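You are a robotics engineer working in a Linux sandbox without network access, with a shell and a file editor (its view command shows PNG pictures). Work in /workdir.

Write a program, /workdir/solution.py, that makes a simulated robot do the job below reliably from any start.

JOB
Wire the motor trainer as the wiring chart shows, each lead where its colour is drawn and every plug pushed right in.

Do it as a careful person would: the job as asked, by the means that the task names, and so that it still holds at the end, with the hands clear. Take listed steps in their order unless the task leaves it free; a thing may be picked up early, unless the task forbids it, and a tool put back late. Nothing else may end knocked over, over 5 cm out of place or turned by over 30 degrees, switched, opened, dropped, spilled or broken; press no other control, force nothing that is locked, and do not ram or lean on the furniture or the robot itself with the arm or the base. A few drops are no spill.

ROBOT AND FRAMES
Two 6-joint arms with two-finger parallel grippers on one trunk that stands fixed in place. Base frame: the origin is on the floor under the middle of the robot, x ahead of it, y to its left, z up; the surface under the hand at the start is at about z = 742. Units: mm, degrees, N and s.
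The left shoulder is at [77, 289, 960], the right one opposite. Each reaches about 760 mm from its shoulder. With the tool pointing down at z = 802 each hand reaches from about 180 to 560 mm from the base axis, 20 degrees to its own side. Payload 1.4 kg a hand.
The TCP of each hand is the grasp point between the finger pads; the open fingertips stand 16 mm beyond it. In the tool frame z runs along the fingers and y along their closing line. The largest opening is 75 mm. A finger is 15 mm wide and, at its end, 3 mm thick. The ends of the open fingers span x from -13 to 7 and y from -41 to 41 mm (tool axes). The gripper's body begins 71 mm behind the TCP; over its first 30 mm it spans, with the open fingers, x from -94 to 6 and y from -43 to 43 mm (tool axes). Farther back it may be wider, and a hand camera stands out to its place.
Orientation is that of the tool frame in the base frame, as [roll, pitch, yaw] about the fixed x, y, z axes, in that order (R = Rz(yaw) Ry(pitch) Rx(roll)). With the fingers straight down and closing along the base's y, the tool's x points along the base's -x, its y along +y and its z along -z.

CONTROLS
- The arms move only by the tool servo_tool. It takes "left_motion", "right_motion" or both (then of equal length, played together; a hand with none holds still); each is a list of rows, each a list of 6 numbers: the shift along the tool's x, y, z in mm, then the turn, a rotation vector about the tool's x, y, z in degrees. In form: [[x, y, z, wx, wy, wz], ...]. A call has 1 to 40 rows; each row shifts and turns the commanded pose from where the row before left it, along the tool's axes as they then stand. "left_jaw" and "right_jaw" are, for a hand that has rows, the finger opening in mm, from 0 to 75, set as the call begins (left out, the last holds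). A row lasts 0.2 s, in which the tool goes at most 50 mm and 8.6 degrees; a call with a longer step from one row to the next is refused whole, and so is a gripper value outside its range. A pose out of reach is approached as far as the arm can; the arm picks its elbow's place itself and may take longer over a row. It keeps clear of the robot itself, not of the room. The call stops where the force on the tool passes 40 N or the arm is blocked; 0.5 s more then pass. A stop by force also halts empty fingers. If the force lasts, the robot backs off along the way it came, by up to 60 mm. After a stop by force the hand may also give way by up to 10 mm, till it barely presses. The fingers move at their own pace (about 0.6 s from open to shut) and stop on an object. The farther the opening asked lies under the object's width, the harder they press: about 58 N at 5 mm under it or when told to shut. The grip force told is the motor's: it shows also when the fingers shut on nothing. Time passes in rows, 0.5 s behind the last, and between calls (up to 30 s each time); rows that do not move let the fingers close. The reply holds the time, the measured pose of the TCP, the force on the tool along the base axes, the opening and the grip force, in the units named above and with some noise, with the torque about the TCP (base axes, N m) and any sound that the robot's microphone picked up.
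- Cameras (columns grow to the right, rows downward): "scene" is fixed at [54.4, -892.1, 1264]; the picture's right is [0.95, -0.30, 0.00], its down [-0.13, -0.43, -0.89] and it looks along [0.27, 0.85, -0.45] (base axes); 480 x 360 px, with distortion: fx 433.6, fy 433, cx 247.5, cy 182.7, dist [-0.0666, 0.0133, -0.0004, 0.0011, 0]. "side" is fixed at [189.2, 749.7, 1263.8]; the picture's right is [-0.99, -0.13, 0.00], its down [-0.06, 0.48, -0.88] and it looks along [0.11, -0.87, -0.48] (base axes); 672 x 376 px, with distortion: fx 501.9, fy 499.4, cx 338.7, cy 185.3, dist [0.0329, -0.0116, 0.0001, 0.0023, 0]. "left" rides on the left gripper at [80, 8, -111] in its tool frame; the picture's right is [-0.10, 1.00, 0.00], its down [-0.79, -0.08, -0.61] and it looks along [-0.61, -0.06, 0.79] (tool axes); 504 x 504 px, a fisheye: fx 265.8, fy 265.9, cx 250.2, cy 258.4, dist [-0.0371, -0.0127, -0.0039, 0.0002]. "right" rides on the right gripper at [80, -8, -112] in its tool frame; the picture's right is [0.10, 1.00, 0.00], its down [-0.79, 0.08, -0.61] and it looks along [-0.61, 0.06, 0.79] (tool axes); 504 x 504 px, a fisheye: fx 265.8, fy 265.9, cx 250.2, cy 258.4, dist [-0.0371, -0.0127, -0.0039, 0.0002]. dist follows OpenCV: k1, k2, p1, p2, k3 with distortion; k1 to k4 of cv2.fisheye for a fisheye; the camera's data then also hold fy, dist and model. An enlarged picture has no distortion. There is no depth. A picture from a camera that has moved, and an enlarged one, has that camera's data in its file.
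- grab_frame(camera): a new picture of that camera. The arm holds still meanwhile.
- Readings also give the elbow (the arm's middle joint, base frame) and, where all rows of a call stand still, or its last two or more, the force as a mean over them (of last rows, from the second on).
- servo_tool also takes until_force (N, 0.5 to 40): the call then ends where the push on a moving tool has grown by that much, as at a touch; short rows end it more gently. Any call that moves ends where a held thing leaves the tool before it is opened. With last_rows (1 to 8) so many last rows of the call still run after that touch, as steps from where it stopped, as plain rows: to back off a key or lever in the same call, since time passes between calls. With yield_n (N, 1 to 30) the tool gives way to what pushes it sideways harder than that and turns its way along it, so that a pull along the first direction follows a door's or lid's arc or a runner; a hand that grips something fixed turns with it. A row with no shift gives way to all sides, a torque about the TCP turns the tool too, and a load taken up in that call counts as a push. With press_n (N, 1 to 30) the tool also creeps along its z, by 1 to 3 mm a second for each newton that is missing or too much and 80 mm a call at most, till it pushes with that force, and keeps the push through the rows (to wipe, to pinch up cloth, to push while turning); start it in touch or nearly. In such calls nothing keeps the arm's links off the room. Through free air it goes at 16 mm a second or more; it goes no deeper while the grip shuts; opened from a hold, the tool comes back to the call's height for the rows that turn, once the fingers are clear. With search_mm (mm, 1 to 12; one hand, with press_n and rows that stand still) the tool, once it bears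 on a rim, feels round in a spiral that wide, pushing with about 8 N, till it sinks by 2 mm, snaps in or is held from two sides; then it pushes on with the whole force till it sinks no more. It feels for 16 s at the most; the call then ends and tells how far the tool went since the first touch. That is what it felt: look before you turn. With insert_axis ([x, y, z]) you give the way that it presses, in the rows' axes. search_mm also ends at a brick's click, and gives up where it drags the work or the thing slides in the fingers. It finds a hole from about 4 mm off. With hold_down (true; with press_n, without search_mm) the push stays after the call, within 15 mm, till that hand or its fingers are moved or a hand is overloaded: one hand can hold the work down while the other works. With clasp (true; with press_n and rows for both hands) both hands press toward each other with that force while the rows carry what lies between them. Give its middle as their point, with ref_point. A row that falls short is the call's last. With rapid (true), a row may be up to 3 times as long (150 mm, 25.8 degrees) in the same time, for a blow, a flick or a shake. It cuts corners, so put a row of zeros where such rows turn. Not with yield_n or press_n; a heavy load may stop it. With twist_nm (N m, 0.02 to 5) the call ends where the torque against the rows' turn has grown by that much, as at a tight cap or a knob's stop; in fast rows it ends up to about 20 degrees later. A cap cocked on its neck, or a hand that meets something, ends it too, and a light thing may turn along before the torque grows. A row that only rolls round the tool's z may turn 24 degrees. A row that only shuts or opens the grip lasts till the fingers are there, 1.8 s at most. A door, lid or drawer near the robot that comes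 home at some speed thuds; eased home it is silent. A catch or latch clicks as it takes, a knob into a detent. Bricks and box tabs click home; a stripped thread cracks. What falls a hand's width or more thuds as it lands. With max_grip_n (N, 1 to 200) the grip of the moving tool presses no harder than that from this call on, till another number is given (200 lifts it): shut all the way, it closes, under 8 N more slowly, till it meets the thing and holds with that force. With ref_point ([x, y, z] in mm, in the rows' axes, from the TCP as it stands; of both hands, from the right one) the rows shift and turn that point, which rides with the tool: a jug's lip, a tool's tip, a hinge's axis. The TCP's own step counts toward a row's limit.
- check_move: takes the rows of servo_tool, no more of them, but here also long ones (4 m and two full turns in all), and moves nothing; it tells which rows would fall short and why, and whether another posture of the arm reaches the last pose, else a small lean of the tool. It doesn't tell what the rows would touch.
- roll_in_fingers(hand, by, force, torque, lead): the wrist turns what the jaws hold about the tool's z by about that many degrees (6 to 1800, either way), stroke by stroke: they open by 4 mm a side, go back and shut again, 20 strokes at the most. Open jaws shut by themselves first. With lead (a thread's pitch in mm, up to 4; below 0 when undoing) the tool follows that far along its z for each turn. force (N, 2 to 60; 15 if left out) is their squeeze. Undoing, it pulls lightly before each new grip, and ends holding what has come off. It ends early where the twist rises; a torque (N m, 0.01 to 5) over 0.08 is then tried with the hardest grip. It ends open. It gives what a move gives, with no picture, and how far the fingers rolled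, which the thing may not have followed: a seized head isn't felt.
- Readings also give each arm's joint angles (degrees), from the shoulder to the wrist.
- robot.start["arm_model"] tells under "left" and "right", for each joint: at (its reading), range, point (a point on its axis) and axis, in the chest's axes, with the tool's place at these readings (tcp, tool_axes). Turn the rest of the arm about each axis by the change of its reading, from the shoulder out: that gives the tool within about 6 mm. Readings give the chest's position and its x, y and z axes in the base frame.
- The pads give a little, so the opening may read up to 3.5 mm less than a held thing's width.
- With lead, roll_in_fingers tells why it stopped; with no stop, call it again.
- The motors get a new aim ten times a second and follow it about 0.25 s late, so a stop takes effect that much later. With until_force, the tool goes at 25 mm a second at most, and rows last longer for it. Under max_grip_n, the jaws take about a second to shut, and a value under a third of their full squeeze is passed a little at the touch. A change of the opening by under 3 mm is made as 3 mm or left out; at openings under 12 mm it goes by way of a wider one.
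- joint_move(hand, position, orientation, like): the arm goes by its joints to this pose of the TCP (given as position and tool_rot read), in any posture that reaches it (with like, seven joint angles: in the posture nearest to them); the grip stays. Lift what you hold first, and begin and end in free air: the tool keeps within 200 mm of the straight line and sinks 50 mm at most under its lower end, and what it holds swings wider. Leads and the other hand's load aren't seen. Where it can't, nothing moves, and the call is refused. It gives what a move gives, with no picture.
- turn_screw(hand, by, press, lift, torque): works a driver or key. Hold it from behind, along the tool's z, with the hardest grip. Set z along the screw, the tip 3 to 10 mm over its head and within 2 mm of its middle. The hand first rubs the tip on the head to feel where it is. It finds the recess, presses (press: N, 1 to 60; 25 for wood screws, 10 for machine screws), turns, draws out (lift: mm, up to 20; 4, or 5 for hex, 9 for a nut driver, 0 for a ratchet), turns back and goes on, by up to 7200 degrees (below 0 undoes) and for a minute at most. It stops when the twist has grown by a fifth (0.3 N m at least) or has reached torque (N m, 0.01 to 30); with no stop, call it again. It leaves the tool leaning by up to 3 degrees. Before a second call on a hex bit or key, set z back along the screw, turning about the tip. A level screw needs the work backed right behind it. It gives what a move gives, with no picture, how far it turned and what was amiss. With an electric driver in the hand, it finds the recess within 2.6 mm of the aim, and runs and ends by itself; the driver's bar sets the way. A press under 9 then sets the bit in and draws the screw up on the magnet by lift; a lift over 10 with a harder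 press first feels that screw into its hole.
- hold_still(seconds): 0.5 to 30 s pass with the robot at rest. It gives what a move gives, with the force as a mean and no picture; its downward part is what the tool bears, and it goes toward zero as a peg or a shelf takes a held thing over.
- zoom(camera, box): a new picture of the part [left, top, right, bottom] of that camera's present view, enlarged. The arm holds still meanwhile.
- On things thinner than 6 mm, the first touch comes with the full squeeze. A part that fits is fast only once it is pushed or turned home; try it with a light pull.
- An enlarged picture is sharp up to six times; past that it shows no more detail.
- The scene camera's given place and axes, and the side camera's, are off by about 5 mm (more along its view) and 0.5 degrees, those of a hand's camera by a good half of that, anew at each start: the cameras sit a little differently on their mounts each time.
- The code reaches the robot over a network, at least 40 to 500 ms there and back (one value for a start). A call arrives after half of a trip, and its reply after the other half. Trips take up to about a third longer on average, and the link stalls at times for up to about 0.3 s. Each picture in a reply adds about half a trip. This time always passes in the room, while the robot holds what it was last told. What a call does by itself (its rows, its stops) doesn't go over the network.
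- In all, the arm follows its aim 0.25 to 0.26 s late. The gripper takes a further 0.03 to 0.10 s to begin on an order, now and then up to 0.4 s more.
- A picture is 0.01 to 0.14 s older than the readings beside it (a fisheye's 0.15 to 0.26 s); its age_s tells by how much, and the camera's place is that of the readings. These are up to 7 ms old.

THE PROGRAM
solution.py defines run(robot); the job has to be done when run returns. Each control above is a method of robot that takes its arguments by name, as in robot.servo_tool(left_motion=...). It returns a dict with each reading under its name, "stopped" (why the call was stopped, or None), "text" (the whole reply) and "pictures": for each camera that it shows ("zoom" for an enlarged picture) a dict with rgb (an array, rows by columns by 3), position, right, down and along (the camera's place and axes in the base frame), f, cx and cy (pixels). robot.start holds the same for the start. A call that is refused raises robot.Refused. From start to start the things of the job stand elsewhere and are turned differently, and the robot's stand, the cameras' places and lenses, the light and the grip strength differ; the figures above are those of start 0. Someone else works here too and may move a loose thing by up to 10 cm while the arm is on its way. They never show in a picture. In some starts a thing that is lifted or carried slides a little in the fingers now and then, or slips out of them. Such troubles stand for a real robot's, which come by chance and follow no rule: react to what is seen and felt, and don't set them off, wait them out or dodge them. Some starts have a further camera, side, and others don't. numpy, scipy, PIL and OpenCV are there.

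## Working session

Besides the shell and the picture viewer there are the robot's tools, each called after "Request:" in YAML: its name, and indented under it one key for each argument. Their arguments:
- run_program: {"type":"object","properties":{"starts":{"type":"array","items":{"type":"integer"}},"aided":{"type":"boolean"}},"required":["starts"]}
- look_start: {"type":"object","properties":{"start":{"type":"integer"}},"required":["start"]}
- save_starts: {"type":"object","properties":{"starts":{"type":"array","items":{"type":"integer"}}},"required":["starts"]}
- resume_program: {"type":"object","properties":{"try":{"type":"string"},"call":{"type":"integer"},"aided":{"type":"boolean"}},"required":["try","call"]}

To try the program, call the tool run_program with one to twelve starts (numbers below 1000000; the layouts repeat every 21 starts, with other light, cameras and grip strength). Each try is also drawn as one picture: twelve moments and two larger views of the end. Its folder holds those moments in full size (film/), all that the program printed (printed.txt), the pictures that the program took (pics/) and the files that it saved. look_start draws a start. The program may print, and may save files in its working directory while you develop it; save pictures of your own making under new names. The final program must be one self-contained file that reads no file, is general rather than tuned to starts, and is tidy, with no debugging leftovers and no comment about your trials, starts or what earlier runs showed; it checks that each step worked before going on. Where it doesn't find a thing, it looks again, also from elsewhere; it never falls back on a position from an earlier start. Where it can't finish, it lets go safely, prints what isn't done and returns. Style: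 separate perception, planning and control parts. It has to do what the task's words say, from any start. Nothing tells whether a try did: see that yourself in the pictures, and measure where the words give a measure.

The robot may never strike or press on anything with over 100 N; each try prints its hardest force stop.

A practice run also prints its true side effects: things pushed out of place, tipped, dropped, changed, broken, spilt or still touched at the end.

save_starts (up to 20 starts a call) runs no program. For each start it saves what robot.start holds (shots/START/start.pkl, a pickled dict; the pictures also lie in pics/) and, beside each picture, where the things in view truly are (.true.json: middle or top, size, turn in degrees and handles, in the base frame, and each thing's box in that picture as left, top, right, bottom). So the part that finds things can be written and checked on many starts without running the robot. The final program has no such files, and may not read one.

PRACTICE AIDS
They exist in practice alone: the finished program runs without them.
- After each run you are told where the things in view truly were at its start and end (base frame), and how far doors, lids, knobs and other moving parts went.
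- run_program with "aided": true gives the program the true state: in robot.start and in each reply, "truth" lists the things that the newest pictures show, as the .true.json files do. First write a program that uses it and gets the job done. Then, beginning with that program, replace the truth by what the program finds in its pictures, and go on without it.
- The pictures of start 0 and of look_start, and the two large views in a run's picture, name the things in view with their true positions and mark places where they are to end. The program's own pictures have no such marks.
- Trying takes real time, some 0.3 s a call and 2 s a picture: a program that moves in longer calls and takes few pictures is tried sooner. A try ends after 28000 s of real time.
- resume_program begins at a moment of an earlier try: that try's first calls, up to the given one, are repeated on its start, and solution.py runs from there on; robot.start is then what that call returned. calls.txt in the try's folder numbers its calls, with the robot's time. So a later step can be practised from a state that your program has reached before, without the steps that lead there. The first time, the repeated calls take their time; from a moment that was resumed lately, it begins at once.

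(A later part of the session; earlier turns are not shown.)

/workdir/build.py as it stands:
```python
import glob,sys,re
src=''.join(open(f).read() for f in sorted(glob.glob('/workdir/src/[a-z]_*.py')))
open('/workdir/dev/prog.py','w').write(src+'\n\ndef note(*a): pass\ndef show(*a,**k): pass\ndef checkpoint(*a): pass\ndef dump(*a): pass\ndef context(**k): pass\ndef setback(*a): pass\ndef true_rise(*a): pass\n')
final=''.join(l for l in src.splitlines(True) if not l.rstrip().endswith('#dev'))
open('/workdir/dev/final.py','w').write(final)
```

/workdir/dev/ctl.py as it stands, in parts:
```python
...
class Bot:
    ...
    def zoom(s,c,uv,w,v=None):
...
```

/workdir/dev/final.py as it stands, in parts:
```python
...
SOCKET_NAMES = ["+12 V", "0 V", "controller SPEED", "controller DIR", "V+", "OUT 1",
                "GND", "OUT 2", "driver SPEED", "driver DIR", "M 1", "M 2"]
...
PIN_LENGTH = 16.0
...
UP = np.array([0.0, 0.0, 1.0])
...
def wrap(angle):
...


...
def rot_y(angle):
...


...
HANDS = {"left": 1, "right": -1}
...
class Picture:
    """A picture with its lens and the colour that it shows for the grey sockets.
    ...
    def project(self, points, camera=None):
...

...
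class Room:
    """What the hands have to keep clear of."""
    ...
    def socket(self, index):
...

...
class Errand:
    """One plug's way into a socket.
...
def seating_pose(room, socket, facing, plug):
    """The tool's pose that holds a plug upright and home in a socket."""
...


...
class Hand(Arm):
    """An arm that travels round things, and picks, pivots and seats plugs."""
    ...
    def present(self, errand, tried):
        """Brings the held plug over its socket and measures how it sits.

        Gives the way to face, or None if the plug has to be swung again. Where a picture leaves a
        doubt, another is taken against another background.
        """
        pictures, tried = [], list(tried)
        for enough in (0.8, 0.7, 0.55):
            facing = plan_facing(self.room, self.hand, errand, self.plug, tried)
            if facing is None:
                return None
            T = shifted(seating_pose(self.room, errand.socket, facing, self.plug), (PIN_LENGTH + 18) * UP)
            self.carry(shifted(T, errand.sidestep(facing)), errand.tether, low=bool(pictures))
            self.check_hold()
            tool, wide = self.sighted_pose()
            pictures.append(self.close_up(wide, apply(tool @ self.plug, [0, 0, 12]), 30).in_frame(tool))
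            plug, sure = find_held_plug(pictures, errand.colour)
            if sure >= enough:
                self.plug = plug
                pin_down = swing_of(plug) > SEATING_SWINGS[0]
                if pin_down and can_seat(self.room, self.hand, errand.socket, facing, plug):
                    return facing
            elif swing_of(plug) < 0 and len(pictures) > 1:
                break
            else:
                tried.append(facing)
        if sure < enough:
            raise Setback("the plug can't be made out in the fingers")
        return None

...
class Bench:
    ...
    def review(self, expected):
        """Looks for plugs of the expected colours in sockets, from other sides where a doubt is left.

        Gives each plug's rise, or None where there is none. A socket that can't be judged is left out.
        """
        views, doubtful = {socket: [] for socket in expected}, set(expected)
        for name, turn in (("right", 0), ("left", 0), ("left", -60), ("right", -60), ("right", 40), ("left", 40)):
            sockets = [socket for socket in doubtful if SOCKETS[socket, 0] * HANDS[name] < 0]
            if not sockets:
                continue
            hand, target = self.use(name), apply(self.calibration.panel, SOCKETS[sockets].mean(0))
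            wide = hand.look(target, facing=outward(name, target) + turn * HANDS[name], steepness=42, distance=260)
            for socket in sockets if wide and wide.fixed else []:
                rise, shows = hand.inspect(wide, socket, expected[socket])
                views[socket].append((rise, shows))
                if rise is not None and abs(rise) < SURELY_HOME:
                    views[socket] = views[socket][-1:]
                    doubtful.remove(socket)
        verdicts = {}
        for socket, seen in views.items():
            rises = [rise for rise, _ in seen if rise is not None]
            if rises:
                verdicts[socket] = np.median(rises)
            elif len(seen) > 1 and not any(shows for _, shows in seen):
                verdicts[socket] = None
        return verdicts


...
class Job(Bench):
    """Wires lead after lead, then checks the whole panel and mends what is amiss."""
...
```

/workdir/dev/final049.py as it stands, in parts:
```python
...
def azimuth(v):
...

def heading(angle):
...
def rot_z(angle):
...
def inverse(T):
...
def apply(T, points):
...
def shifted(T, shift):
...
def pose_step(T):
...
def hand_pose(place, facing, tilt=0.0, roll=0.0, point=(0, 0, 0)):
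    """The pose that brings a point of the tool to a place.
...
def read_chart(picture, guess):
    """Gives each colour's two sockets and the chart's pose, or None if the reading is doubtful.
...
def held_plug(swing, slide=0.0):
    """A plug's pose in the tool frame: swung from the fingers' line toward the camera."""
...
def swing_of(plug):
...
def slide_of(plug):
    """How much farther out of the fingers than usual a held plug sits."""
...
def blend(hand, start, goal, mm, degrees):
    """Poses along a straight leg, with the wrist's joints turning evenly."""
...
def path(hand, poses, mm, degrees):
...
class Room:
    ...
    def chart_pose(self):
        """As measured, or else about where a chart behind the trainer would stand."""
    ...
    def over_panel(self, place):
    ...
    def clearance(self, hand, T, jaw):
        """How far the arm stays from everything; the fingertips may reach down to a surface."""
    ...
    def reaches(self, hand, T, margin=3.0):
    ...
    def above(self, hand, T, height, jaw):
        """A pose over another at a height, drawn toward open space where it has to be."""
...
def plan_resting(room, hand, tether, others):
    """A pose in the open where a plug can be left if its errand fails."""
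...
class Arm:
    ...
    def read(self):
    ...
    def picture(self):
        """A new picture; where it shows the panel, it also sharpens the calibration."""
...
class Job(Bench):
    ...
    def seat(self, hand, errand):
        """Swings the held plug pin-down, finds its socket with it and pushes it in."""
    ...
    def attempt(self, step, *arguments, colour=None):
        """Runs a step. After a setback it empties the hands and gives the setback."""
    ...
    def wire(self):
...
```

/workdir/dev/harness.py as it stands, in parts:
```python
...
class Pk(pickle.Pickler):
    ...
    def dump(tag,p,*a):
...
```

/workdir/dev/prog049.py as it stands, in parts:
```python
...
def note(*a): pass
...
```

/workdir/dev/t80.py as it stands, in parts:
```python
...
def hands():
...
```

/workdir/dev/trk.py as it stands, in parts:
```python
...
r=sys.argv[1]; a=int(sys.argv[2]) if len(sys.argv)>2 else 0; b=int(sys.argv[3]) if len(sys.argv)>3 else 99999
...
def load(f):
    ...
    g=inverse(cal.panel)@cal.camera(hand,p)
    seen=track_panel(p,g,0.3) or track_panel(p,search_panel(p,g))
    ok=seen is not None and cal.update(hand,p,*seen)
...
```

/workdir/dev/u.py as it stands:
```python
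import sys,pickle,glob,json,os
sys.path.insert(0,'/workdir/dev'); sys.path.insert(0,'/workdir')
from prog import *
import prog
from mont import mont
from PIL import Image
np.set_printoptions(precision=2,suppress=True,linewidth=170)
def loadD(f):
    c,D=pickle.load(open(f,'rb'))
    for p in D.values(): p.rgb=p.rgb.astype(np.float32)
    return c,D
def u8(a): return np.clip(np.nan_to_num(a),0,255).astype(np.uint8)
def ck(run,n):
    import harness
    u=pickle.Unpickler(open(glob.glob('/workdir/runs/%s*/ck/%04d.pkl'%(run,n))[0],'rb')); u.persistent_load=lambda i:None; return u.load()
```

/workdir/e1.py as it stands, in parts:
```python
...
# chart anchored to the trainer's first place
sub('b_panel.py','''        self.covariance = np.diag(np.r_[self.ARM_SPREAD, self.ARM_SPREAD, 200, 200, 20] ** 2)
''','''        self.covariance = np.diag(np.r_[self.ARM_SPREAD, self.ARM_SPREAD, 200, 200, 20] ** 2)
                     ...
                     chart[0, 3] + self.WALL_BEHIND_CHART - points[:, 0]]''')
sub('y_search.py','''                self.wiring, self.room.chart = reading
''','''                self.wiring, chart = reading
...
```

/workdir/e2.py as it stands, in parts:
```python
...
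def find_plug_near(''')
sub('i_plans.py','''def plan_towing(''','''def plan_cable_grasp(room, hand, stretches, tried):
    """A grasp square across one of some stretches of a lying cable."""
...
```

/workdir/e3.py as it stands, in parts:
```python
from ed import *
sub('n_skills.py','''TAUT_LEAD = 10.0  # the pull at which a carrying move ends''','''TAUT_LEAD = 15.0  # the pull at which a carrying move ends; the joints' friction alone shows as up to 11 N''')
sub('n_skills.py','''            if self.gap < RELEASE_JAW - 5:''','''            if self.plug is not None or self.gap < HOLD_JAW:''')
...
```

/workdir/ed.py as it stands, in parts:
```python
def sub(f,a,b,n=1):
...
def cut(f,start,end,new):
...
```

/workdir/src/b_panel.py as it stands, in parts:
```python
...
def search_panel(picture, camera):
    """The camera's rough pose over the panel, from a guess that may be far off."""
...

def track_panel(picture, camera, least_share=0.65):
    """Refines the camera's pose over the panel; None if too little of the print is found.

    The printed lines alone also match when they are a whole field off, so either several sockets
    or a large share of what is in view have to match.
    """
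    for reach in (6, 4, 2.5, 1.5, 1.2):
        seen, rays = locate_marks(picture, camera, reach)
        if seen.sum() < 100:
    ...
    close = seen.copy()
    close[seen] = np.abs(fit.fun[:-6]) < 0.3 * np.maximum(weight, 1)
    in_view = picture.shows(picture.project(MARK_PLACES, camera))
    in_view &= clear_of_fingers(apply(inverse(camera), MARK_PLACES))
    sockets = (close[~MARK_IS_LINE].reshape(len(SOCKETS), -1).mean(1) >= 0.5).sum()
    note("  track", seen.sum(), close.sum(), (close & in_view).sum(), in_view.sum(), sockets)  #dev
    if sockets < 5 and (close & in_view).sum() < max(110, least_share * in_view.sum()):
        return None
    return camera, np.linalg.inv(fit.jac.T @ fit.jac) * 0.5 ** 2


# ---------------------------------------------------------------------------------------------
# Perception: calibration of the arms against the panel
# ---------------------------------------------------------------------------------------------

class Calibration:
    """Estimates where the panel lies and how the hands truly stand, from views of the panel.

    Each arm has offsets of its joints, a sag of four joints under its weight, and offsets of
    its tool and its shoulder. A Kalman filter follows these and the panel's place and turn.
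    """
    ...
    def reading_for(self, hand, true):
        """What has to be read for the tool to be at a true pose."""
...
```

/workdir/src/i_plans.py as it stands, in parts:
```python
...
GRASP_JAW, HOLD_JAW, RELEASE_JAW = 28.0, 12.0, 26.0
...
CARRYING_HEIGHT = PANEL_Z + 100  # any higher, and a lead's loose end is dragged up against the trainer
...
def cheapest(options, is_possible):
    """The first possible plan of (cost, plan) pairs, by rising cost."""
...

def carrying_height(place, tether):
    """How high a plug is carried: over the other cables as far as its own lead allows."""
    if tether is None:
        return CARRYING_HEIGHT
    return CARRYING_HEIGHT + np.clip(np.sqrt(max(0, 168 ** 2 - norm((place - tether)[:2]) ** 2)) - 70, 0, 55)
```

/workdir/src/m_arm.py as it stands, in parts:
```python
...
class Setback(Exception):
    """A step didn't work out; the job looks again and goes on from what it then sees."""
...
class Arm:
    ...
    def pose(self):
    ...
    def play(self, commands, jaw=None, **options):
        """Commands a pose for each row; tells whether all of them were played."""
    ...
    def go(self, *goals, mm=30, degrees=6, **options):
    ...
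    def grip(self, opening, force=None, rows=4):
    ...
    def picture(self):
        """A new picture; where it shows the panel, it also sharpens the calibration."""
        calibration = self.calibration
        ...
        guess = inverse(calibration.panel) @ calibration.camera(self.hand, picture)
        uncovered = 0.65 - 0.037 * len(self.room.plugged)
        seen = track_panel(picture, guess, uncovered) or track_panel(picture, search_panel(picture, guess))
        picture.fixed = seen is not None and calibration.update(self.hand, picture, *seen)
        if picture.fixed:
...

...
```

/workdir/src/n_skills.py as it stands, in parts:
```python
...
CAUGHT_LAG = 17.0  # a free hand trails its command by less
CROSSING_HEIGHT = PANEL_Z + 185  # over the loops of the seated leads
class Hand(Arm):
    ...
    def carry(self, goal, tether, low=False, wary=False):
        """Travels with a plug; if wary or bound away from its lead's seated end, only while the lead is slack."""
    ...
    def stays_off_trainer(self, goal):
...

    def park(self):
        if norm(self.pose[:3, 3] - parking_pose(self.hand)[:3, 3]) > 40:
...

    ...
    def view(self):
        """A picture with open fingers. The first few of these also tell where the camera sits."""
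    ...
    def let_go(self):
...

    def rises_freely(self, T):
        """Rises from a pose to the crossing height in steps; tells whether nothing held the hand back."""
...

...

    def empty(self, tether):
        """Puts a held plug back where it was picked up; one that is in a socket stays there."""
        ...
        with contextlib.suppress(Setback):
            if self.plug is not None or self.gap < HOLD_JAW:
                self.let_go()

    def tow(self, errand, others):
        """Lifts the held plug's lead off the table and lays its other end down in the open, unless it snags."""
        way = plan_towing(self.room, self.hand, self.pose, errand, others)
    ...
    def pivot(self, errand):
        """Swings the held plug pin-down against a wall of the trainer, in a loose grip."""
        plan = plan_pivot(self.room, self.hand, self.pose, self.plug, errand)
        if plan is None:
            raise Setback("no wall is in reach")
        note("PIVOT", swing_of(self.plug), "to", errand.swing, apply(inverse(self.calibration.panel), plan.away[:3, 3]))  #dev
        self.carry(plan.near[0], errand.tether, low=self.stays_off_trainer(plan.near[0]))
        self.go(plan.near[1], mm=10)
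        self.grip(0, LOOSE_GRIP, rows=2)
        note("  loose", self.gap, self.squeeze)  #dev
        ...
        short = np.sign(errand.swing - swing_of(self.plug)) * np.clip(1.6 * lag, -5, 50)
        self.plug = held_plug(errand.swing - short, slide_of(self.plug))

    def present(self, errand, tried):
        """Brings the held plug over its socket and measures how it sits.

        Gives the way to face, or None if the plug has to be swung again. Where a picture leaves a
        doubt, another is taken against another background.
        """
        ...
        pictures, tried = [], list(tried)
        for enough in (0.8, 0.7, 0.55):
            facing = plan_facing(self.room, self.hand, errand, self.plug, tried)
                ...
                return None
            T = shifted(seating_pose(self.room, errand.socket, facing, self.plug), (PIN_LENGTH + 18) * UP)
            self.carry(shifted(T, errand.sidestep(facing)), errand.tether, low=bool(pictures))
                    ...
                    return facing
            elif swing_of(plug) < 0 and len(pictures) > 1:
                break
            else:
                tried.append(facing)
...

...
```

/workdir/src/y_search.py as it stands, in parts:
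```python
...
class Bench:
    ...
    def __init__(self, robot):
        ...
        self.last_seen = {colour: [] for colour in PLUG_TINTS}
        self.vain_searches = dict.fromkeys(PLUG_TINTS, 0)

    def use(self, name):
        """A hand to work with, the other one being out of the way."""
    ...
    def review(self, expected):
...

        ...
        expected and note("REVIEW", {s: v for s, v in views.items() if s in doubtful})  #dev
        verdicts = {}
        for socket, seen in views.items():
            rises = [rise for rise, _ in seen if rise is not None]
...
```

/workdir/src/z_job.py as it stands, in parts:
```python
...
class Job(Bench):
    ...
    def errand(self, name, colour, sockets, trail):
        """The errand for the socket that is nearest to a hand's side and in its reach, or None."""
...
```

View /workdir/v/a.png

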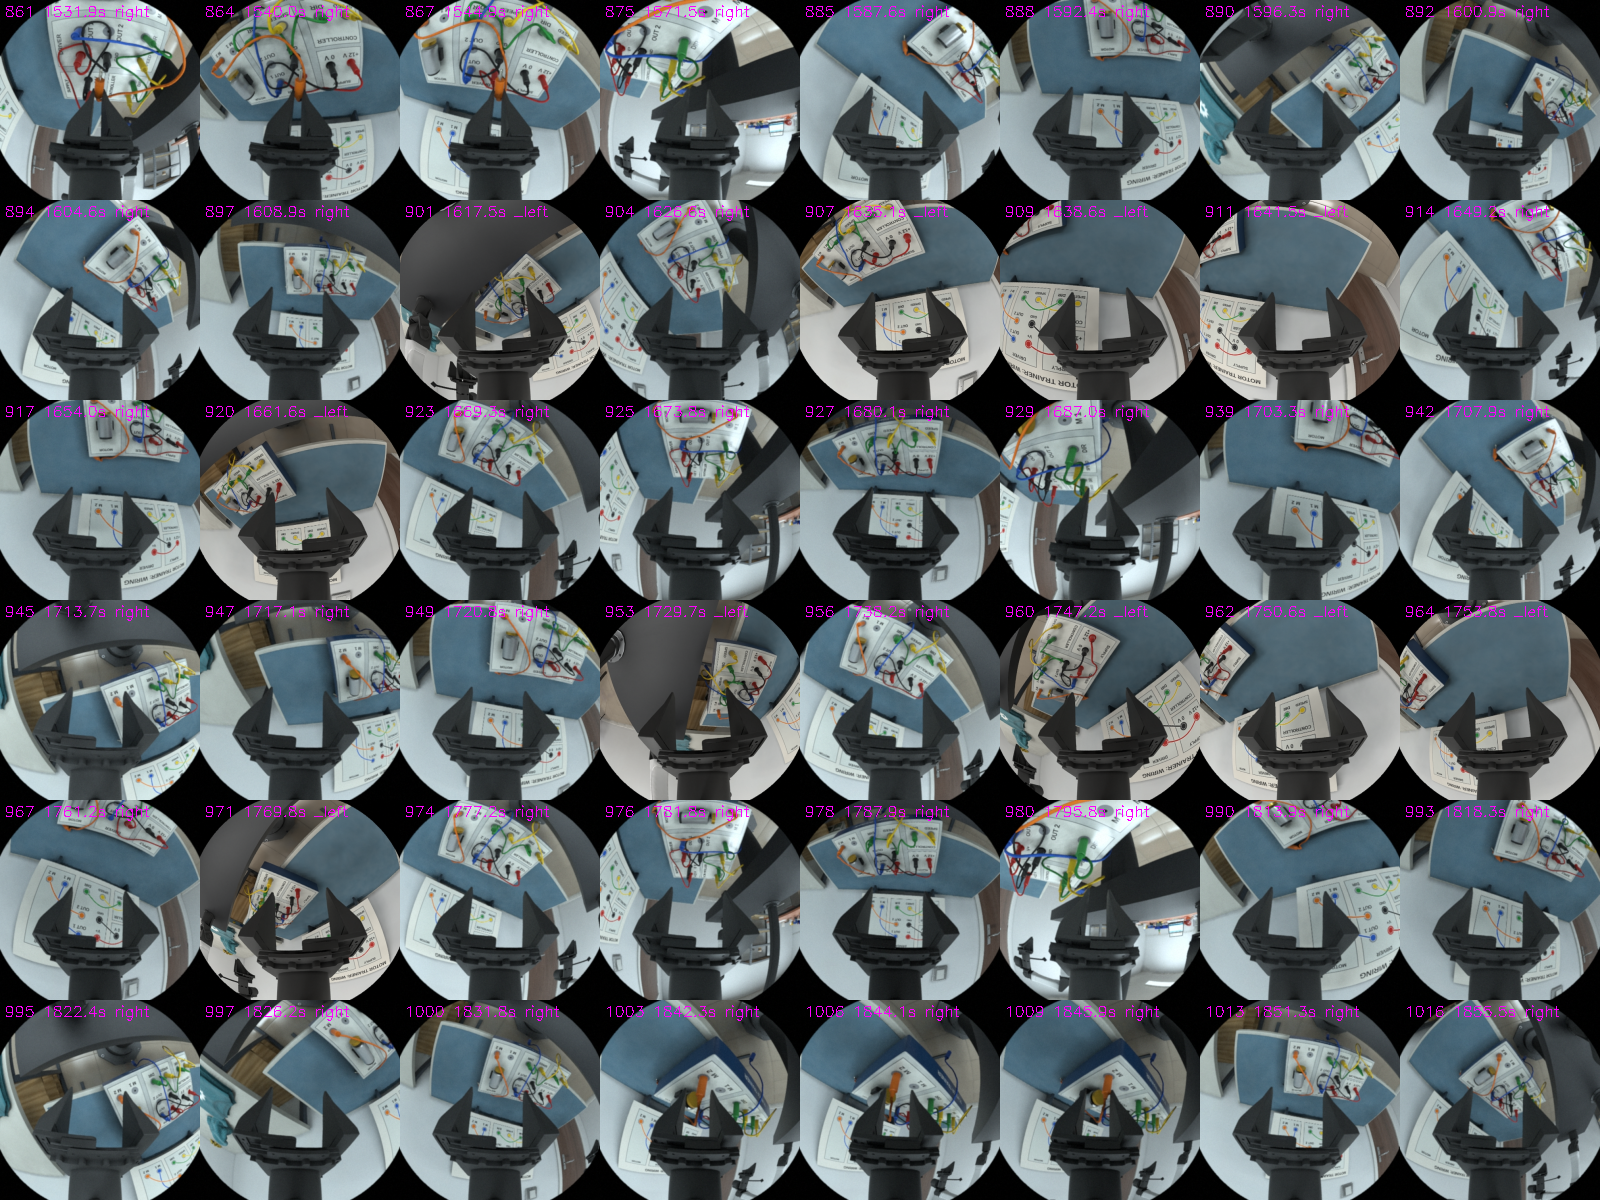

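```bash
cd /workdir; grep -h SETBACK runs/04[18]*/log.txt | sed -E 's/^ *[0-9]+ //; s/(red|black|yellow|green|blue|orange)/X/' | sort | uniq -c | sort -rn; ls -d runs/04[18]* | wc -l; grep -h "REVIEW" runs/04[18]*/log.txt | grep -v "{}" | cut -c1-170 | head -30; grep -h MOVED runs/04[18]*/log.txt; for r in 172 176 186 179 190; do (cd dev; python3 trk.py 049_start$r) & done; wait
```

```text
     27 SETBACK the plug isn't between the fingers
     13 SETBACK the plug can't be made out in the fingers
     12 SETBACK no loose X plug is in sight
     10 SETBACK the arm met something on its way
     10 SETBACK the X plug can't be reached
      2 SETBACK there is no free way
      2 SETBACK the plug isn't where it was seen
      2 SETBACK the pin doesn't find its socket
      1 SETBACK the arm is held back
24
 234 REVIEW {6: [(None, False), (None, False), (None, False)]}
 953 REVIEW {9: [], 10: [], 5: [], 11: [], 7: []}
 645 REVIEW {6: [(None, False), (None, False), (None, False)]}
1127 REVIEW {0: [], 4: [], 1: [], 6: [], 2: [], 8: [], 3: []}
 771 REVIEW {6: [(None, False), (None, False), (None, False)], 5: [(None, False)]}
 558 REVIEW {9: [(2.65723174617073, True), (3.6554903354047994, True), (2.1112568777358085, True)]}
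 654 REVIEW {3: [(None, False), (None, False), (None, False)]}
 619 REVIEW {7: [(None, False), (None, False), (None, False)]}
 677 REVIEW {7: [(None, False), (None, False), (None, False)]}
 432 REVIEW {6: [(None, False), (None, False), (None, False)]}
 609 REVIEW {3: [(None, False), (None, False), (None, False)]}
 695 REVIEW {3: [(None, False), (None, False), (None, False)]}
 780 REVIEW {3: [(None, False), (None, False), (None, False)]}
 866 REVIEW {3: [(None, False), (None, False), (None, False)]}
1171 REVIEW {3: [(None, False), (None, False), (None, False)]}
1254 REVIEW {3: [(None, False), (None, False), (None, False)]}
 998 REVIEW {5: [(3.0553292302597406, True), (3.1437060465303546, True), (2.9791884888249704, True)]}
 229 REVIEW {1: [(None, True), (3.6490407833986147, True), (2.0822595980448, True)]}
 324 REVIEW {6: [(None, False), (None, False), (None, False)]}
 330 MOVED [-11.5  21.    2.7] 1
 639 MOVED [-14.  -14.8   6.3] 5
049_start190 [333. -84.  -9.] 506:[-4. -3. -0.]
049_start186 [516.   7.   0.] 518:[0. 3. 0.]
049_start176 [340. -68.   5.] 497:[-3. -0. -0.]
049_start179 [508.   0.  -5.] 576:[-1. -3. -1.]
049_start172 [429. -89.   2.] 
```

```bash
cd /workdir; A=$(grep -H "SETBACK the plug can't be made" runs/04[18]*/log.txt | sed -E 's#runs/([^/]+)/log.txt: *([0-9]+) .*#\1:\2#'); echo $A; ./hp 7 230 $A; grep -h "SETBACK the arm met" -B3 runs/048*/log.txt | grep -E "STOP|==" | cut -c1-160
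```

```text
041_start159:260 041_start162:510 041_start162:595 041_start163:334 041_start164:483 041_start164:679 041_start167:783 041_start174:223 048_start169:467 048_start170:250 048_start180:607 048_start184:473 048_start184:568
 367 STOP left None [0.5 0.  1.3]
 103 STOP left stopped in row 6 (left hand): the held thing left the tool; the commanded pose is now the measured one [-1.   0.1 -2.1]
  39 STOP left None [-0.3  0.7  2. ]
  49 STOP left None [-0.1  0.1  0.7]
```

View /workdir/v/a.png

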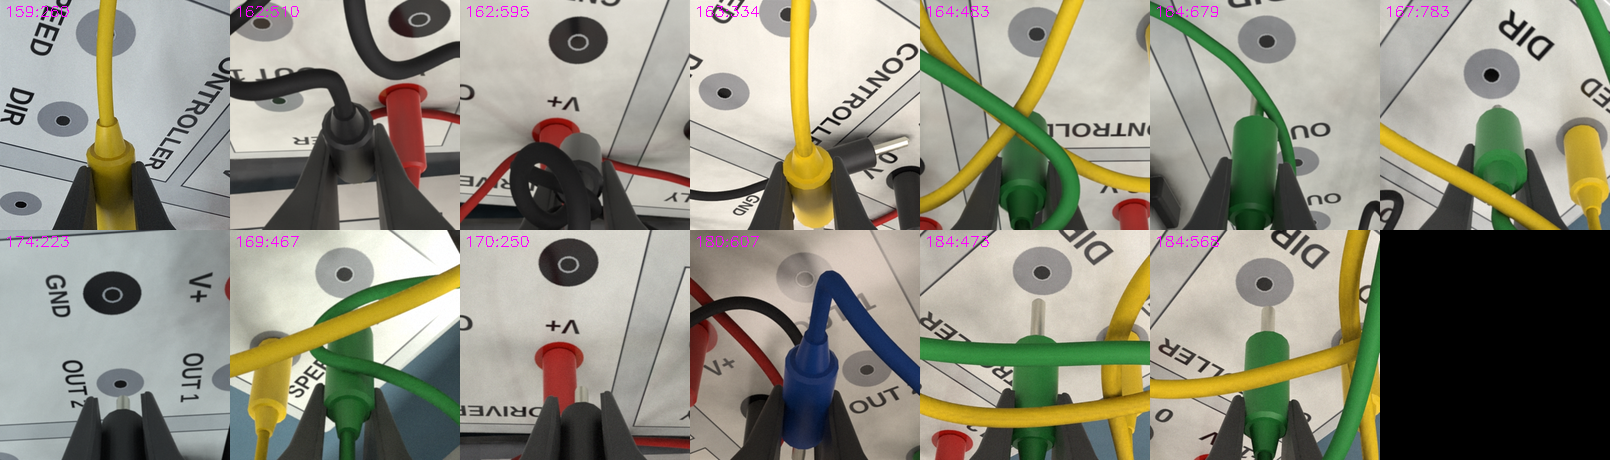

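```bash
cd /workdir; cat > /tmp/w.py <<'EOF'
from ed import *
# wider search
sub('b_panel.py','''    return camera, np.linalg.inv(fit.jac.T @ fit.jac) * 0.5 ** 2

''','''    return camera, np.linalg.inv(fit.jac.T @ fit.jac) * 0.5 ** 2


def find_panel(picture, guess, least_share):
    """The camera's pose over the panel and its spread, or None. The loose trainer may have been turned far."""
    seen = track_panel(picture, guess, least_share)
    for turn, share in ((0, 0.65), (55, 1.0), (-55, 1.0)):
        turned = pose(rot_z(turn), np.zeros(3)) @ guess
        seen = seen or track_panel(picture, search_panel(picture, turned), share)
    return seen

''')
sub('b_panel.py','def track_panel(picture, camera, least_share=0.65):','def track_panel(picture, camera, least_share):')
sub('m_arm.py','''        uncovered = 0.65 - 0.037 * len(self.room.plugged)
        seen = track_panel(picture, guess, uncovered) or track_panel(picture, search_panel(picture, guess))
''','''        seen = find_panel(picture, guess, 0.65 - 0.037 * len(self.room.plugged))
''')
# escapes
sub('i_plans.py','''def carrying_height(place, tether):''','''def plan_escapes(room, hand, T):
    """Ways from a pose to shed a lead that lies over the camera: by ducking and backing out, or by rolling."""
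    facing, pinch = azimuth(T[:3, 1]) - 90, apply(T, PINCH)
    ducks = [(rise - tilt, [hand_pose(pinch + back * heading(facing) + rise * UP, facing, tilt, 0, PINCH)
                            for back in (10, 50, 90)])
             for tilt in (45, 35, 25) for rise in (10, 25, 40)]
    duck = cheapest(ducks, lambda way: all(room.clearance(hand, U, HOLD_JAW) > 8 and room.reaches(hand, U)
                                           for U in way))
    rolls = [blend(hand, T, T @ pose(rot_z(roll), np.zeros(3)), 20, 8) for roll in (90, -90, 135, -135, 45, -45)]
    ways = [way[-1:] for way in rolls if all(room.clearance(hand, shifted(U, 40 * UP), HOLD_JAW) > 8 for U in way)]
    if duck:
        ways.insert(2 if room.over_panel(pinch) else 0, duck)
    return ways + ways[:1]


def carrying_height(place, tether):''')
cut('n_skills.py','''    def rises_freely(self, T):''','''    def empty(self, tether):''',
'''    def rises_freely(self, T, height):
        """Rises from a pose to a height in steps; tells whether nothing held the hand back."""
        for step in path(self.hand, [T, self.room.above(self.hand, T, height, RELEASE_JAW)], 15, 8):
            if self.lag > CAUGHT_LAG:
                break
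            self.play(blend(self.hand, self.command, self.calibration.reading_for(self.hand, step), 16, 4))
        note("  lag", self.lag, self.pose[2, 3], height)  #dev
        return self.lag < CAUGHT_LAG

    def withdraw(self, height=CROSSING_HEIGHT):
        """Rises out of the seated leads. If one has caught on the hand, that comes back down to shed it."""
        start = shifted(self.pose, -3 * UP)
        if self.rises_freely(self.pose, height):
            return
        for way in plan_escapes(self.room, self.hand, start):
            note("CAUGHT", len(way), pose_step(inverse(start) @ way[-1]))  #dev
            self.go(start, *way, mm=10, degrees=5, jaw=HOLD_JAW + 4 if self.plug is None else None)
            if self.rises_freely(way[-1], height):
                return
        raise Setback("a lead has caught on the hand")

''')
sub('n_skills.py','''            if self.plug is not None or self.gap < HOLD_JAW:
                self.let_go()
''','''            if self.plug is not None or self.gap < HOLD_JAW:
                self.let_go()
            if self.among_leads(self.pose):
                self.withdraw()
''')
sub('n_skills.py','''    def park(self):''','''    def among_leads(self, T):
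        """Whether the camera, with the tool at a pose, could hook a seated lead."""
        camera = apply(T, self.calibration.mount[self.hand][:3, 3])
        return bool(self.room.plugged) and self.room.over_panel(camera) and T[2, 3] < CROSSING_HEIGHT - 50

    def park(self):''')
sub('n_skills.py','''        self.carry(plan.near[0], errand.tether, low=self.stays_off_trainer(plan.near[0]))
        self.go(plan.near[1], mm=10)
''','''        among_leads = self.among_leads(plan.near[0])
        if among_leads:
            self.carry(self.room.above(self.hand, plan.near[0], CROSSING_HEIGHT - 45, HOLD_JAW), errand.tether)
            self.go(*plan.near, mm=10)
        else:
            self.carry(plan.near[0], errand.tether, low=self.stays_off_trainer(plan.near[0]))
            self.go(plan.near[1], mm=10)
''')
sub('n_skills.py','''        self.plug = held_plug(errand.swing - short, slide_of(self.plug))
''','''        self.plug = held_plug(errand.swing - short, slide_of(self.plug))
        if among_leads:
            self.withdraw(CARRYING_HEIGHT)
''')
sub('n_skills.py','''        """Swings the held plug pin-down against a wall of the trainer, in a loose grip."""''',
'''        """Swings the held plug pin-down against a wall of the trainer, in a loose grip.

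        A camera that has to go among the seated leads comes down on them from above.
        """''')
# a higher look
sub('n_skills.py','''        doubt, another is taken against another background.''','''        doubt, another is taken against another background, and a last one above the cables.''')
sub('n_skills.py','''        for enough in (0.8, 0.7, 0.55):''','''        for enough, height in ((0.8, 18), (0.7, 18), (0.55, 18), (0.55, 85)):''')
sub('n_skills.py','''(PIN_LENGTH + 18) * UP)''','''(PIN_LENGTH + height) * UP)''')
# honest report
sub('y_search.py','''        self.vain_searches = dict.fromkeys(PLUG_TINTS, 0)
''','''        self.vain_searches = dict.fromkeys(PLUG_TINTS, 0)
        self.unseen = set()  # the sockets whose plugs didn't show when they were last looked for
''')
sub('y_search.py','''        verdicts = {}
''','''        self.unseen = {socket for socket in doubtful if not any(shows for _, shows in views[socket])}
        verdicts = {}
''')
EOF
PYTHONPATH=/workdir python3 /tmp/w.py; grep -n "unseen" src/*.py; sed -n '/def wire(self)/,$p' src/z_job.py
```

```text
src/y_search.py:17:        self.unseen = set()  # the sockets whose plugs didn't show when they were last looked for
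src/y_search.py:158:        self.unseen = {socket for socket in doubtful if not any(shows for _, shows in views[socket])}
    def wire(self):
        for _ in range(4):
            for colour in self.wiring:
                self.wire_lead(colour)
            checkpoint(self, "review")  #dev
            self.attempt(self.check, dict(self.room.plugged))
            if not self.undone():
                return
            self.mend(self.proud)

    def undone(self):
        if not self.wiring:
            return ["the chart wasn't read, and nothing is wired"]
        return [f"the {colour} plug is not {'right ' * (socket in self.proud)}in {SOCKET_NAMES[socket]}"
                for colour, sockets in self.wiring.items() for socket in sockets
                if socket in self.proud or socket not in self.room.plugged]


def run(robot):
    job = Job(robot)
    for _ in range(2):
        if not job.wiring or not all(hand.sightings for hand in job.hands.values()):
            job.attempt(job.survey)
    job.wire()
    for hand in job.hands.values():
        job.attempt(hand.park)
    note("GIVEUP", job.undone()) if job.undone() else note("DONE")  #dev
    for fault in job.undone():
        print("Not done:", fault)
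```

```bash
cd /workdir; cat > /tmp/w.py <<'EOF'
from ed import *
sub('y_search.py','''        self.unseen = {socket for socket in doubtful if not any(shows for _, shows in views[socket])}
''','')
sub('y_search.py','''        views, doubtful = {socket: [] for socket in expected}, set(expected)
''','''        views, doubtful = {socket: [] for socket in expected}, set(expected)
        self.unseen |= doubtful
''')
sub('y_search.py','''                views[socket].append((rise, shows))
''','''                views[socket].append((rise, shows))
                if shows or rise is not None:
                    self.unseen.discard(socket)
''')
cut('z_job.py','''    def undone(self):''','''def run(robot):''','''    def fault(self, socket):
        """What is amiss with a socket's plug, or None."""
        if socket not in self.room.plugged:
            return "is not in"
        if socket in self.proud:
            return "is not pushed right into"
        return "can't be seen in" if socket in self.unseen else None

    def undone(self):
        if not self.wiring:
            return ["the chart wasn't read, and nothing is wired"]
        return [f"the {colour} plug {self.fault(socket)} {SOCKET_NAMES[socket]}"
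                for colour, sockets in self.wiring.items() for socket in sockets if self.fault(socket)]


''')
sub('n_skills.py','''        for enough, height in ((0.8, 18), (0.7, 18), (0.55, 18), (0.55, 85)):''','''        for enough, aloft in ((0.8, False), (0.7, False), (0.55, False), (0.65, True)):''')
sub('n_skills.py','''            T = shifted(seating_pose(self.room, errand.socket, facing, self.plug), (PIN_LENGTH + height) * UP)
''','''            T = shifted(seating_pose(self.room, errand.socket, facing, self.plug), (PIN_LENGTH + 18) * UP)
            if aloft:
                note("ALOFT")  #dev
                T, pictures = shifted(T, 65 * UP), []
                self.withdraw(T[2, 3])
''')
EOF
PYTHONPATH=/workdir python3 /tmp/w.py; python3 build.py; python3 dev/lint.py dev/final.py; sed -i "s/seen=track_panel(p,g,0.3) or track_panel(p,search_panel(p,g))/seen=find_panel(p,g,0.3)/" dev/trk.py; sed -i "s/elif k in('TURN','TOW',/elif k in('ALOFT','CAUGHT','TURN','TOW',/" sm
cd dev; cat > exp.py <<'EOF'
from u import *
def shot(robot,hand,tag):
    T=hand.pose
    print(tag,T[:3,3].round(),'facing',round(wrap(azimuth(T[:3,1])-90)),'z',T[:3,2])
    d=robot.grab_frame(camera='scene')['pictures']['scene']; p=Picture(d); u=p.project(np.array([420,-140,850.])); h=90
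    robot.zoom(camera='scene',box=[int(u[0]-h),int(u[1]-h),int(u[0]+h),int(u[1]+h)])
def run(robot):
    prog.note=print
    cal=pickle.load(open('/workdir/dev/cal171.pkl','rb')); room=Room(cal)
    room.plugged={0:'red',4:'red',1:'black',6:'black',2:'yellow',8:'yellow',3:'green',9:'green',5:'blue',10:'blue',11:'orange'}
    hand=Hand(robot,room,'right'); hand.plug=held_plug(20)
    hand.command=shifted(hand.read,24*UP)@pose(rot_y(6),np.zeros(3))
    hand.withdraw(CARRYING_HEIGHT); shot(robot,hand,'withdrawn')
    e=Errand('orange',7,room.socket(11),room.socket(11),20.0,1)
    print('facing',hand.present(e,[])); shot(robot,hand,'presented')
EOF
(python3 trk.py 049_start171 0 1300) 
```

```text
unused globals []
unused members []
unknown attrs {'jac', 'x', 'fun'}
long [] lines 2293
049_start171 [414. -21.  -3.] 788:[-71. -51. -33.] 794:[-76. -74.  15.] 846:[ -90. -101.   13.]
```

Request:
resume_program:
  try: "049_start171"
  call: 786

```text
start 171: the program crashed; ended at 1411 s after 15 calls; force stops 0; side effects: mt orange lead b is still touched; mt blue lead is still touched; mt orange lead is still touched; picture: runs/052_start171/film.png
truly, at the start (base frame, mm): red patch lead middle [320.0, 318.0, 745.0]; red plug middle [308.0, 222.0, 748.0], turned 6.0 degrees; red plug middle [349.0, 226.0, 748.0], turned 6.0 degrees; black patch lead middle [421.0, 268.0, 745.0]; black plug middle [388.0, 177.0, 748.0], turned -6.0 degrees; black plug middle [429.0, 172.0, 748.0], turned 169.0 degrees; yellow patch lead middle [545.0, 288.0, 745.0]; yellow plug middle [499.0, 203.0, 748.0], turned -14.0 degrees; yellow plug middle [539.0, 192.0, 748.0], turned -14.0 degrees; green patch lead middle [377.0, -335.0, 746.0]; green plug middle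 [316.0, -252.0, 748.0], turned 25.0 degrees; green plug middle [359.0, -247.0, 748.0], turned 28.0 degrees; blue patch lead middle [429.0, -326.0, 746.0]; blue plug middle [400.0, -241.0, 748.0], turned -140.0 degrees; blue plug middle [438.0, -222.0, 748.0], turned -175.0 degrees; orange patch lead middle [515.0, -321.0, 745.0]
truly, at the end (base frame, mm): red patch lead middle [472.0, 16.0, 821.0]; red plug middle [457.0, -8.0, 803.0], turned 5.0 degrees; red plug middle [451.0, 88.0, 803.0], turned -132.0 degrees; black patch lead middle [435.0, -21.0, 824.0]; black plug middle [413.0, -6.0, 803.0], turned 87.0 degrees; black plug middle [448.0, 48.0, 803.0], turned -153.0 degrees; yellow patch lead middle [321.0, 38.0, 824.0]; yellow plug middle [353.0, -2.0, 803.0], turned -88.0 degrees; yellow plug middle [359.0, 94.0, 803.0], turned -103.0 degrees; green patch lead middle [355.0, -6.0, 823.0]; green plug middle [350.0, -48.0, 803.0], turned 156.0 degrees; green plug middle [356.0, 54.0, 803.0], turned 165.0 degrees; blue patch lead middle [416.0, -64.0, 863.0]; blue plug middle [454.0, -54.0, 803.0], turned 72.0 degrees; blue plug middle [347.0, -104.0, 803.0], turned 178.0 degrees; orange patch lead middle [383.0, -86.0, 888.0]
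  lag 24.0 805.5546633229259 892.0
CAUGHT 3 [-83.71  -0.91 -13.48  -2.39 -27.5    0.47]
  lag -1.6894220173664962 894.2778806694141 892.0
withdrawn [ 460. -275.  894.] facing -80 z [ 0.1  -0.4  -0.91]
  track 377 296 266 421 5
  fix right [-0.59  0.3   2.28 -0.07  0.22 -0.09] [0.72 0.72 0.71 0.18 0.19 0.15]
     chi 12.011046557069273 [412.85 -19.55  -2.62]
  grey 40 [ 79.66  92.97 109.08]
    held -20 -15.925760111156666 [ 1.14 -0.58  1.57] 0.41 [0.36 0.13]
    held -4 2.2746105376034467 [-1.44 -0.46 11.68] 0.7 [0.35 0.  ]
    held 12 7.250843901189423 [-1.   -0.38 11.02] 0.63 [0.26 0.  ]
    held 28 50.581745089303986 [-1.48 -0.25  9.15] 0.51 [0.4 0. ]
    held 44 54.73950727175472 [ 1.46 -0.24  8.66] 0.54 [0.39 0.  ]
    held 60 56.79830187662384 [ 9.35  0.11 -5.27] 0.6 [ 0.67 -0.15]
  holds 2.2746105376034467 for 20.0 facing 126.04813829598574 [-1.44 -0.46 11.68] sure 0.23341999451319376
  track 306 234 188 356 4
  fix right [-0.06 -0.69 -0.23 -0.03  0.06  0.24] [0.71 0.73 0.71 0.18 0.16 0.16]
     chi 3.388562532375325 [412.87 -19.46  -2.61]
  grey 48 [119.63 116.84 107.41]
    held -20 -15.046823654800791 [  1.84  -0.88 -10.08] 0.36 [0.48 0.33]
    held -4 -7.080727738260504 [ 0.24 -0.31  3.28] 0.39 [0.32 0.41]
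    held 12 -8.230027556402513 [-0.67  0.21  5.63] 0.38 [0.15 0.77]
    held 28 30.514542853830946 [-0.8   0.09  8.37] 0.43 [0.65 0.  ]
    held 44 34.365354450371896 [-0.77 -0.03  8.86] 0.39 [0.56 0.  ]
    held 60 68.49966995294133 [15.74 -0.23 -3.25] 0.6 [0.41 0.07]
  holds -8.230027556402513 for 20.0 facing 96.03564260688236 [-0.67  0.21  5.63] sure 0.38461538461538464
Traceback (most recent call last):
  File "solution.py", line 4, in run
    exp.run(robot)
    ~~~~~~~^^^^^^^
  File "/workdir/dev/exp.py", line 15, in run
    print('facing',hand.present(e,[])); shot(robot,hand,'presented')
                   ~~~~~~~~~~~~^^^^^^
  File "/workdir/dev/prog.py", line 1828, in present
    raise Setback("the plug can't be made out in the fingers")
prog.Setback: the plug can't be made out in the fingers
```

```bash
cd /workdir/dev; grep -vE "track|held|grey|fix|chi" ../runs/052*/printed.txt | cut -c1-160; python3 last.py 052 4 400 'zoom' 6
```

```text
  lag 24.0 805.5546633229259 892.0
CAUGHT 3 [-83.71  -0.91 -13.48  -2.39 -27.5    0.47]
  lag -1.6894220173664962 894.2778806694141 892.0
withdrawn [ 460. -275.  894.] facing -80 z [ 0.1  -0.4  -0.91]
  holds 2.2746105376034467 for 20.0 facing 126.04813829598574 [-1.44 -0.46 11.68] sure 0.23341999451319376
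  holds -8.230027556402513 for 20.0 facing 96.03564260688236 [-0.67  0.21  5.63] sure 0.38461538461538464
Traceback (most recent call last):
  File "solution.py", line 4, in run
    exp.run(robot)
    ~~~~~~~^^^^^^^
  File "/workdir/dev/exp.py", line 15, in run
    print('facing',hand.present(e,[])); shot(robot,hand,'presented')
                   ~~~~~~~~~~~~^^^^^^
  File "/workdir/dev/prog.py", line 1828, in present
    raise Setback("the plug can't be made out in the fingers")
prog.Setback: the plug can't be made out in the fingers
3
```

View /workdir/v/a.png

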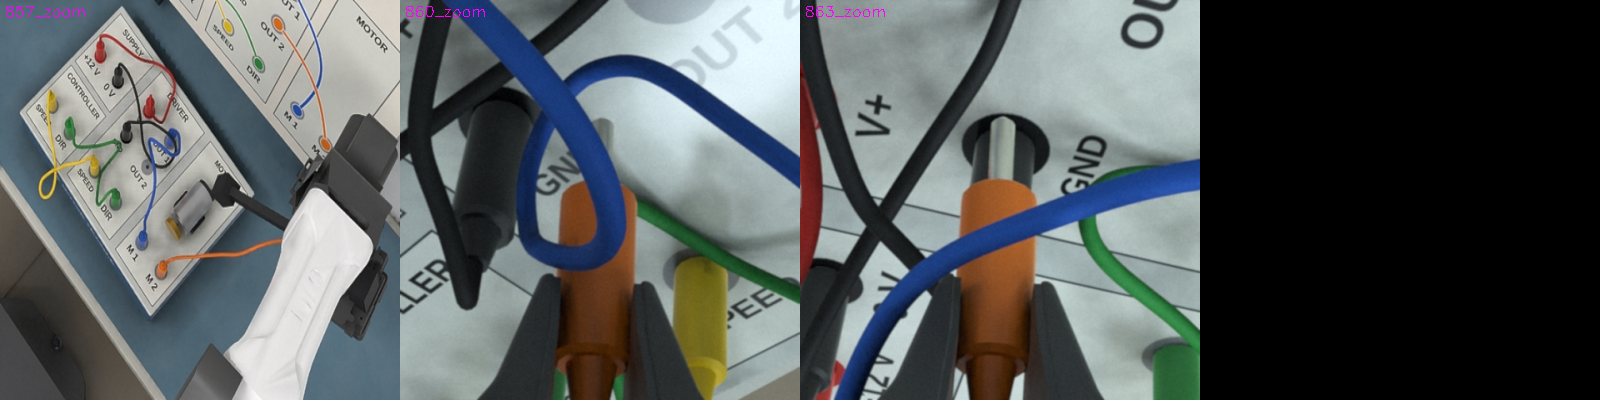

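```bash
cd /workdir; cat > /tmp/w.py <<'EOF'
from ed import *
sub('n_skills.py','''            elif swing_of(plug) < 0 and len(pictures) > 1:
                break
''','')
EOF
PYTHONPATH=/workdir python3 /tmp/w.py; python3 build.py; cd dev; cat > t87.py <<'EOF'
import sys; sys.argv=['x','049_start171','0','0']
exec(open('/workdir/dev/trk.py').read())
class R: start=st
job=Job(R); cal=job.calibration
for c,f in zip(P,F):
    if c[3]!='grab_frame' or int(c[0])>766: continue
    h=job.hands[f.split('_')[-1][:-4]]
    class RB:
        def grab_frame(s,camera): return {'pictures':{camera:load(f)}}
    h.robot=RB()
    job.room.plugged=dict.fromkeys(range(min(11,int(c[0])//62)),'red')
    h.view() if (h.hand=='left' and int(c[0])<24) or (h.hand=='right' and int(c[0])<45) else h.picture()
    if int(c[0])<45: print(c[0],h.hand,end='; ')
    if not job.wiring and int(c[0])<30:
        p=Picture(load(f)); p.pose=cal.camera(h.hand,p)
        try: r=read_chart(p,job.room.chart_pose())
        except Exception: r=None
        if r: job.wiring=r[0]; job.room.chart=inverse(cal.bench)@r[1]
for h in job.hands.values(): h.robot=None; h.views=[None]*9
print(job.wiring,cal.state[-3:],{k:cal.mount[k][:3,3]-cal.read_mount[k][:3,3] for k in HANDS})
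pickle.dump(job,open('/workdir/dev/job171.pkl','wb'))
EOF
python3 t87.py
cat > exp.py <<'EOF'
from u import *
import harness
def then(job,R):
    for h in job.hands.values(): h.robot=R; h.reply=R.start; h.command=h.read
    room=job.room; room.plugged={0:'red',4:'red',1:'black',6:'black',2:'yellow',8:'yellow',3:'green',9:'green',5:'blue',10:'blue',11:'orange'}
    hand=job.hands['right']; hand.plug=held_plug(20); hand.origin=plan_resting(room,'right',room.socket(11),[])
    hand.command=shifted(hand.read,24*UP)@pose(rot_y(6),np.zeros(3))
    def step():
        hand.withdraw(CARRYING_HEIGHT); job.seat(hand,job.errand('right','orange',[7],room.socket(11)))
    job.attempt(step,colour='orange'); job.wire(); [job.attempt(h.park) for h in job.hands.values()]; prog.note('GIVEUP',job.undone())
def run(robot):
    harness.go(robot,resume='/workdir/dev/0786_job171.pkl',then=then,setbacks=8)
EOF
mv job171.pkl 0786_job171.pkl
```

```text
Traceback (most recent call last):
  File "/workdir/dev/t87.py", line 2, in <module>
    exec(open('/workdir/dev/trk.py').read())
    ~~~~^^^^^^^^^^^^^^^^^^^^^^^^^^^^^^^^^^^^
  File "<string>", line 23, in <module>
AttributeError: 'NoneType' object has no attribute 'round'
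mv: cannot stat 'job171.pkl': No such file or directory
```

```bash
cd /workdir/dev; sed -i "1s/'0','0'/'0','10'/" t87.py; python3 t87.py && mv job171.pkl 0786_job171.pkl
```

```text
049_start171 [410. -26.  -3.] 
4 left; 6 left; 8 left; 10 left; 12 left; 14 left; 17 right; 19 right; 21 right; 23 right; 25 right; 28 left; 32 left; {'red': [0, 4], 'black': [1, 6], 'yellow': [2, 8], 'green': [3, 9], 'blue': [5, 10], 'orange': [7, 11]} [413.21 -18.91  -2.55] {'left': array([ 0.75, -1.5 ,  0.76]), 'right': array([ 1.09,  0.83, -1.98])}
```

Request:
resume_program:
  try: "049_start171"
  call: 786

```text
start 171: the program ran to its end; ended at 1470 s after 57 calls; force stops 0; side effects: none; picture: runs/053_start171/film.png
truly, at the start (base frame, mm): red patch lead middle [320.0, 318.0, 745.0]; red plug middle [308.0, 222.0, 748.0], turned 6.0 degrees; red plug middle [349.0, 226.0, 748.0], turned 6.0 degrees; black patch lead middle [421.0, 268.0, 745.0]; black plug middle [388.0, 177.0, 748.0], turned -6.0 degrees; black plug middle [429.0, 172.0, 748.0], turned 169.0 degrees; yellow patch lead middle [545.0, 288.0, 745.0]; yellow plug middle [499.0, 203.0, 748.0], turned -14.0 degrees; yellow plug middle [539.0, 192.0, 748.0], turned -14.0 degrees; green patch lead middle [377.0, -335.0, 746.0]; green plug middle [316.0, -252.0, 748.0], turned 25.0 degrees; green plug middle [359.0, -247.0, 748.0], turned 28.0 degrees; blue patch lead middle [429.0, -326.0, 746.0]; blue plug middle [400.0, -241.0, 748.0], turned -140.0 degrees; blue plug middle [438.0, -222.0, 748.0], turned -175.0 degrees; orange patch lead middle [515.0, -321.0, 745.0]
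truly, at the end (base frame, mm): red patch lead middle [472.0, 16.0, 821.0]; red plug middle [457.0, -8.0, 803.0], turned 5.0 degrees; red plug middle [451.0, 88.0, 803.0], turned -132.0 degrees; black patch lead middle [435.0, -20.0, 824.0]; black plug middle [413.0, -6.0, 803.0], turned 88.0 degrees; black plug middle [448.0, 48.0, 803.0], turned -153.0 degrees; yellow patch lead middle [321.0, 38.0, 824.0]; yellow plug middle [353.0, -2.0, 803.0], turned -88.0 degrees; yellow plug middle [359.0, 94.0, 803.0], turned -103.0 degrees; green patch lead middle [355.0, -6.0, 823.0]; green plug middle [350.0, -48.0, 803.0], turned 157.0 degrees; green plug middle [356.0, 54.0, 803.0], turned 165.0 degrees; blue patch lead middle [396.0, -75.0, 871.0]; blue plug middle [454.0, -55.0, 803.0], turned 72.0 degrees; blue plug middle [347.0, -104.0, 803.0], turned 178.0 degrees; orange patch lead middle [391.0, -110.0, 867.0]
```

```bash
cd /workdir; ./sm 053; ./lg 053 | grep -E "holds|PIVOT|lag [0-9-]+\.[0-9]+ [0-9]|CAUGHT|ALOFT|SETBACK|SEATED|UNPLUG|MISSED|MOVED|REVIEW|GIVEUP|STOP" | grep -v push | cut -c1-150
```

```text
## 053_start171 CAUGHT h4? h28? S7 <842 REVIEW {}> <843 GIVEUP []> <843 END real 261 cpu 5>
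 786 lag 24.0 803.41 892.0
 786 CAUGHT 3 [-83.7 -0.9 -13.6 -2.4 -27.6 0.5]
 793 lag -2.53 895.09 892.0
 796 holds 3.77 for 20.0 facing 126.07 [-3.5 -0.2 3. ] sure 0.47
 799 holds 27.64 for 20.0 facing 96.07 [1.5 -0.4 -6.8] sure 0.79
 818 SEATED orange 7 snap True rise 0.07 True []
 825 lag -3.04 980.1 977.0
 842 REVIEW {}
 843 GIVEUP []
```

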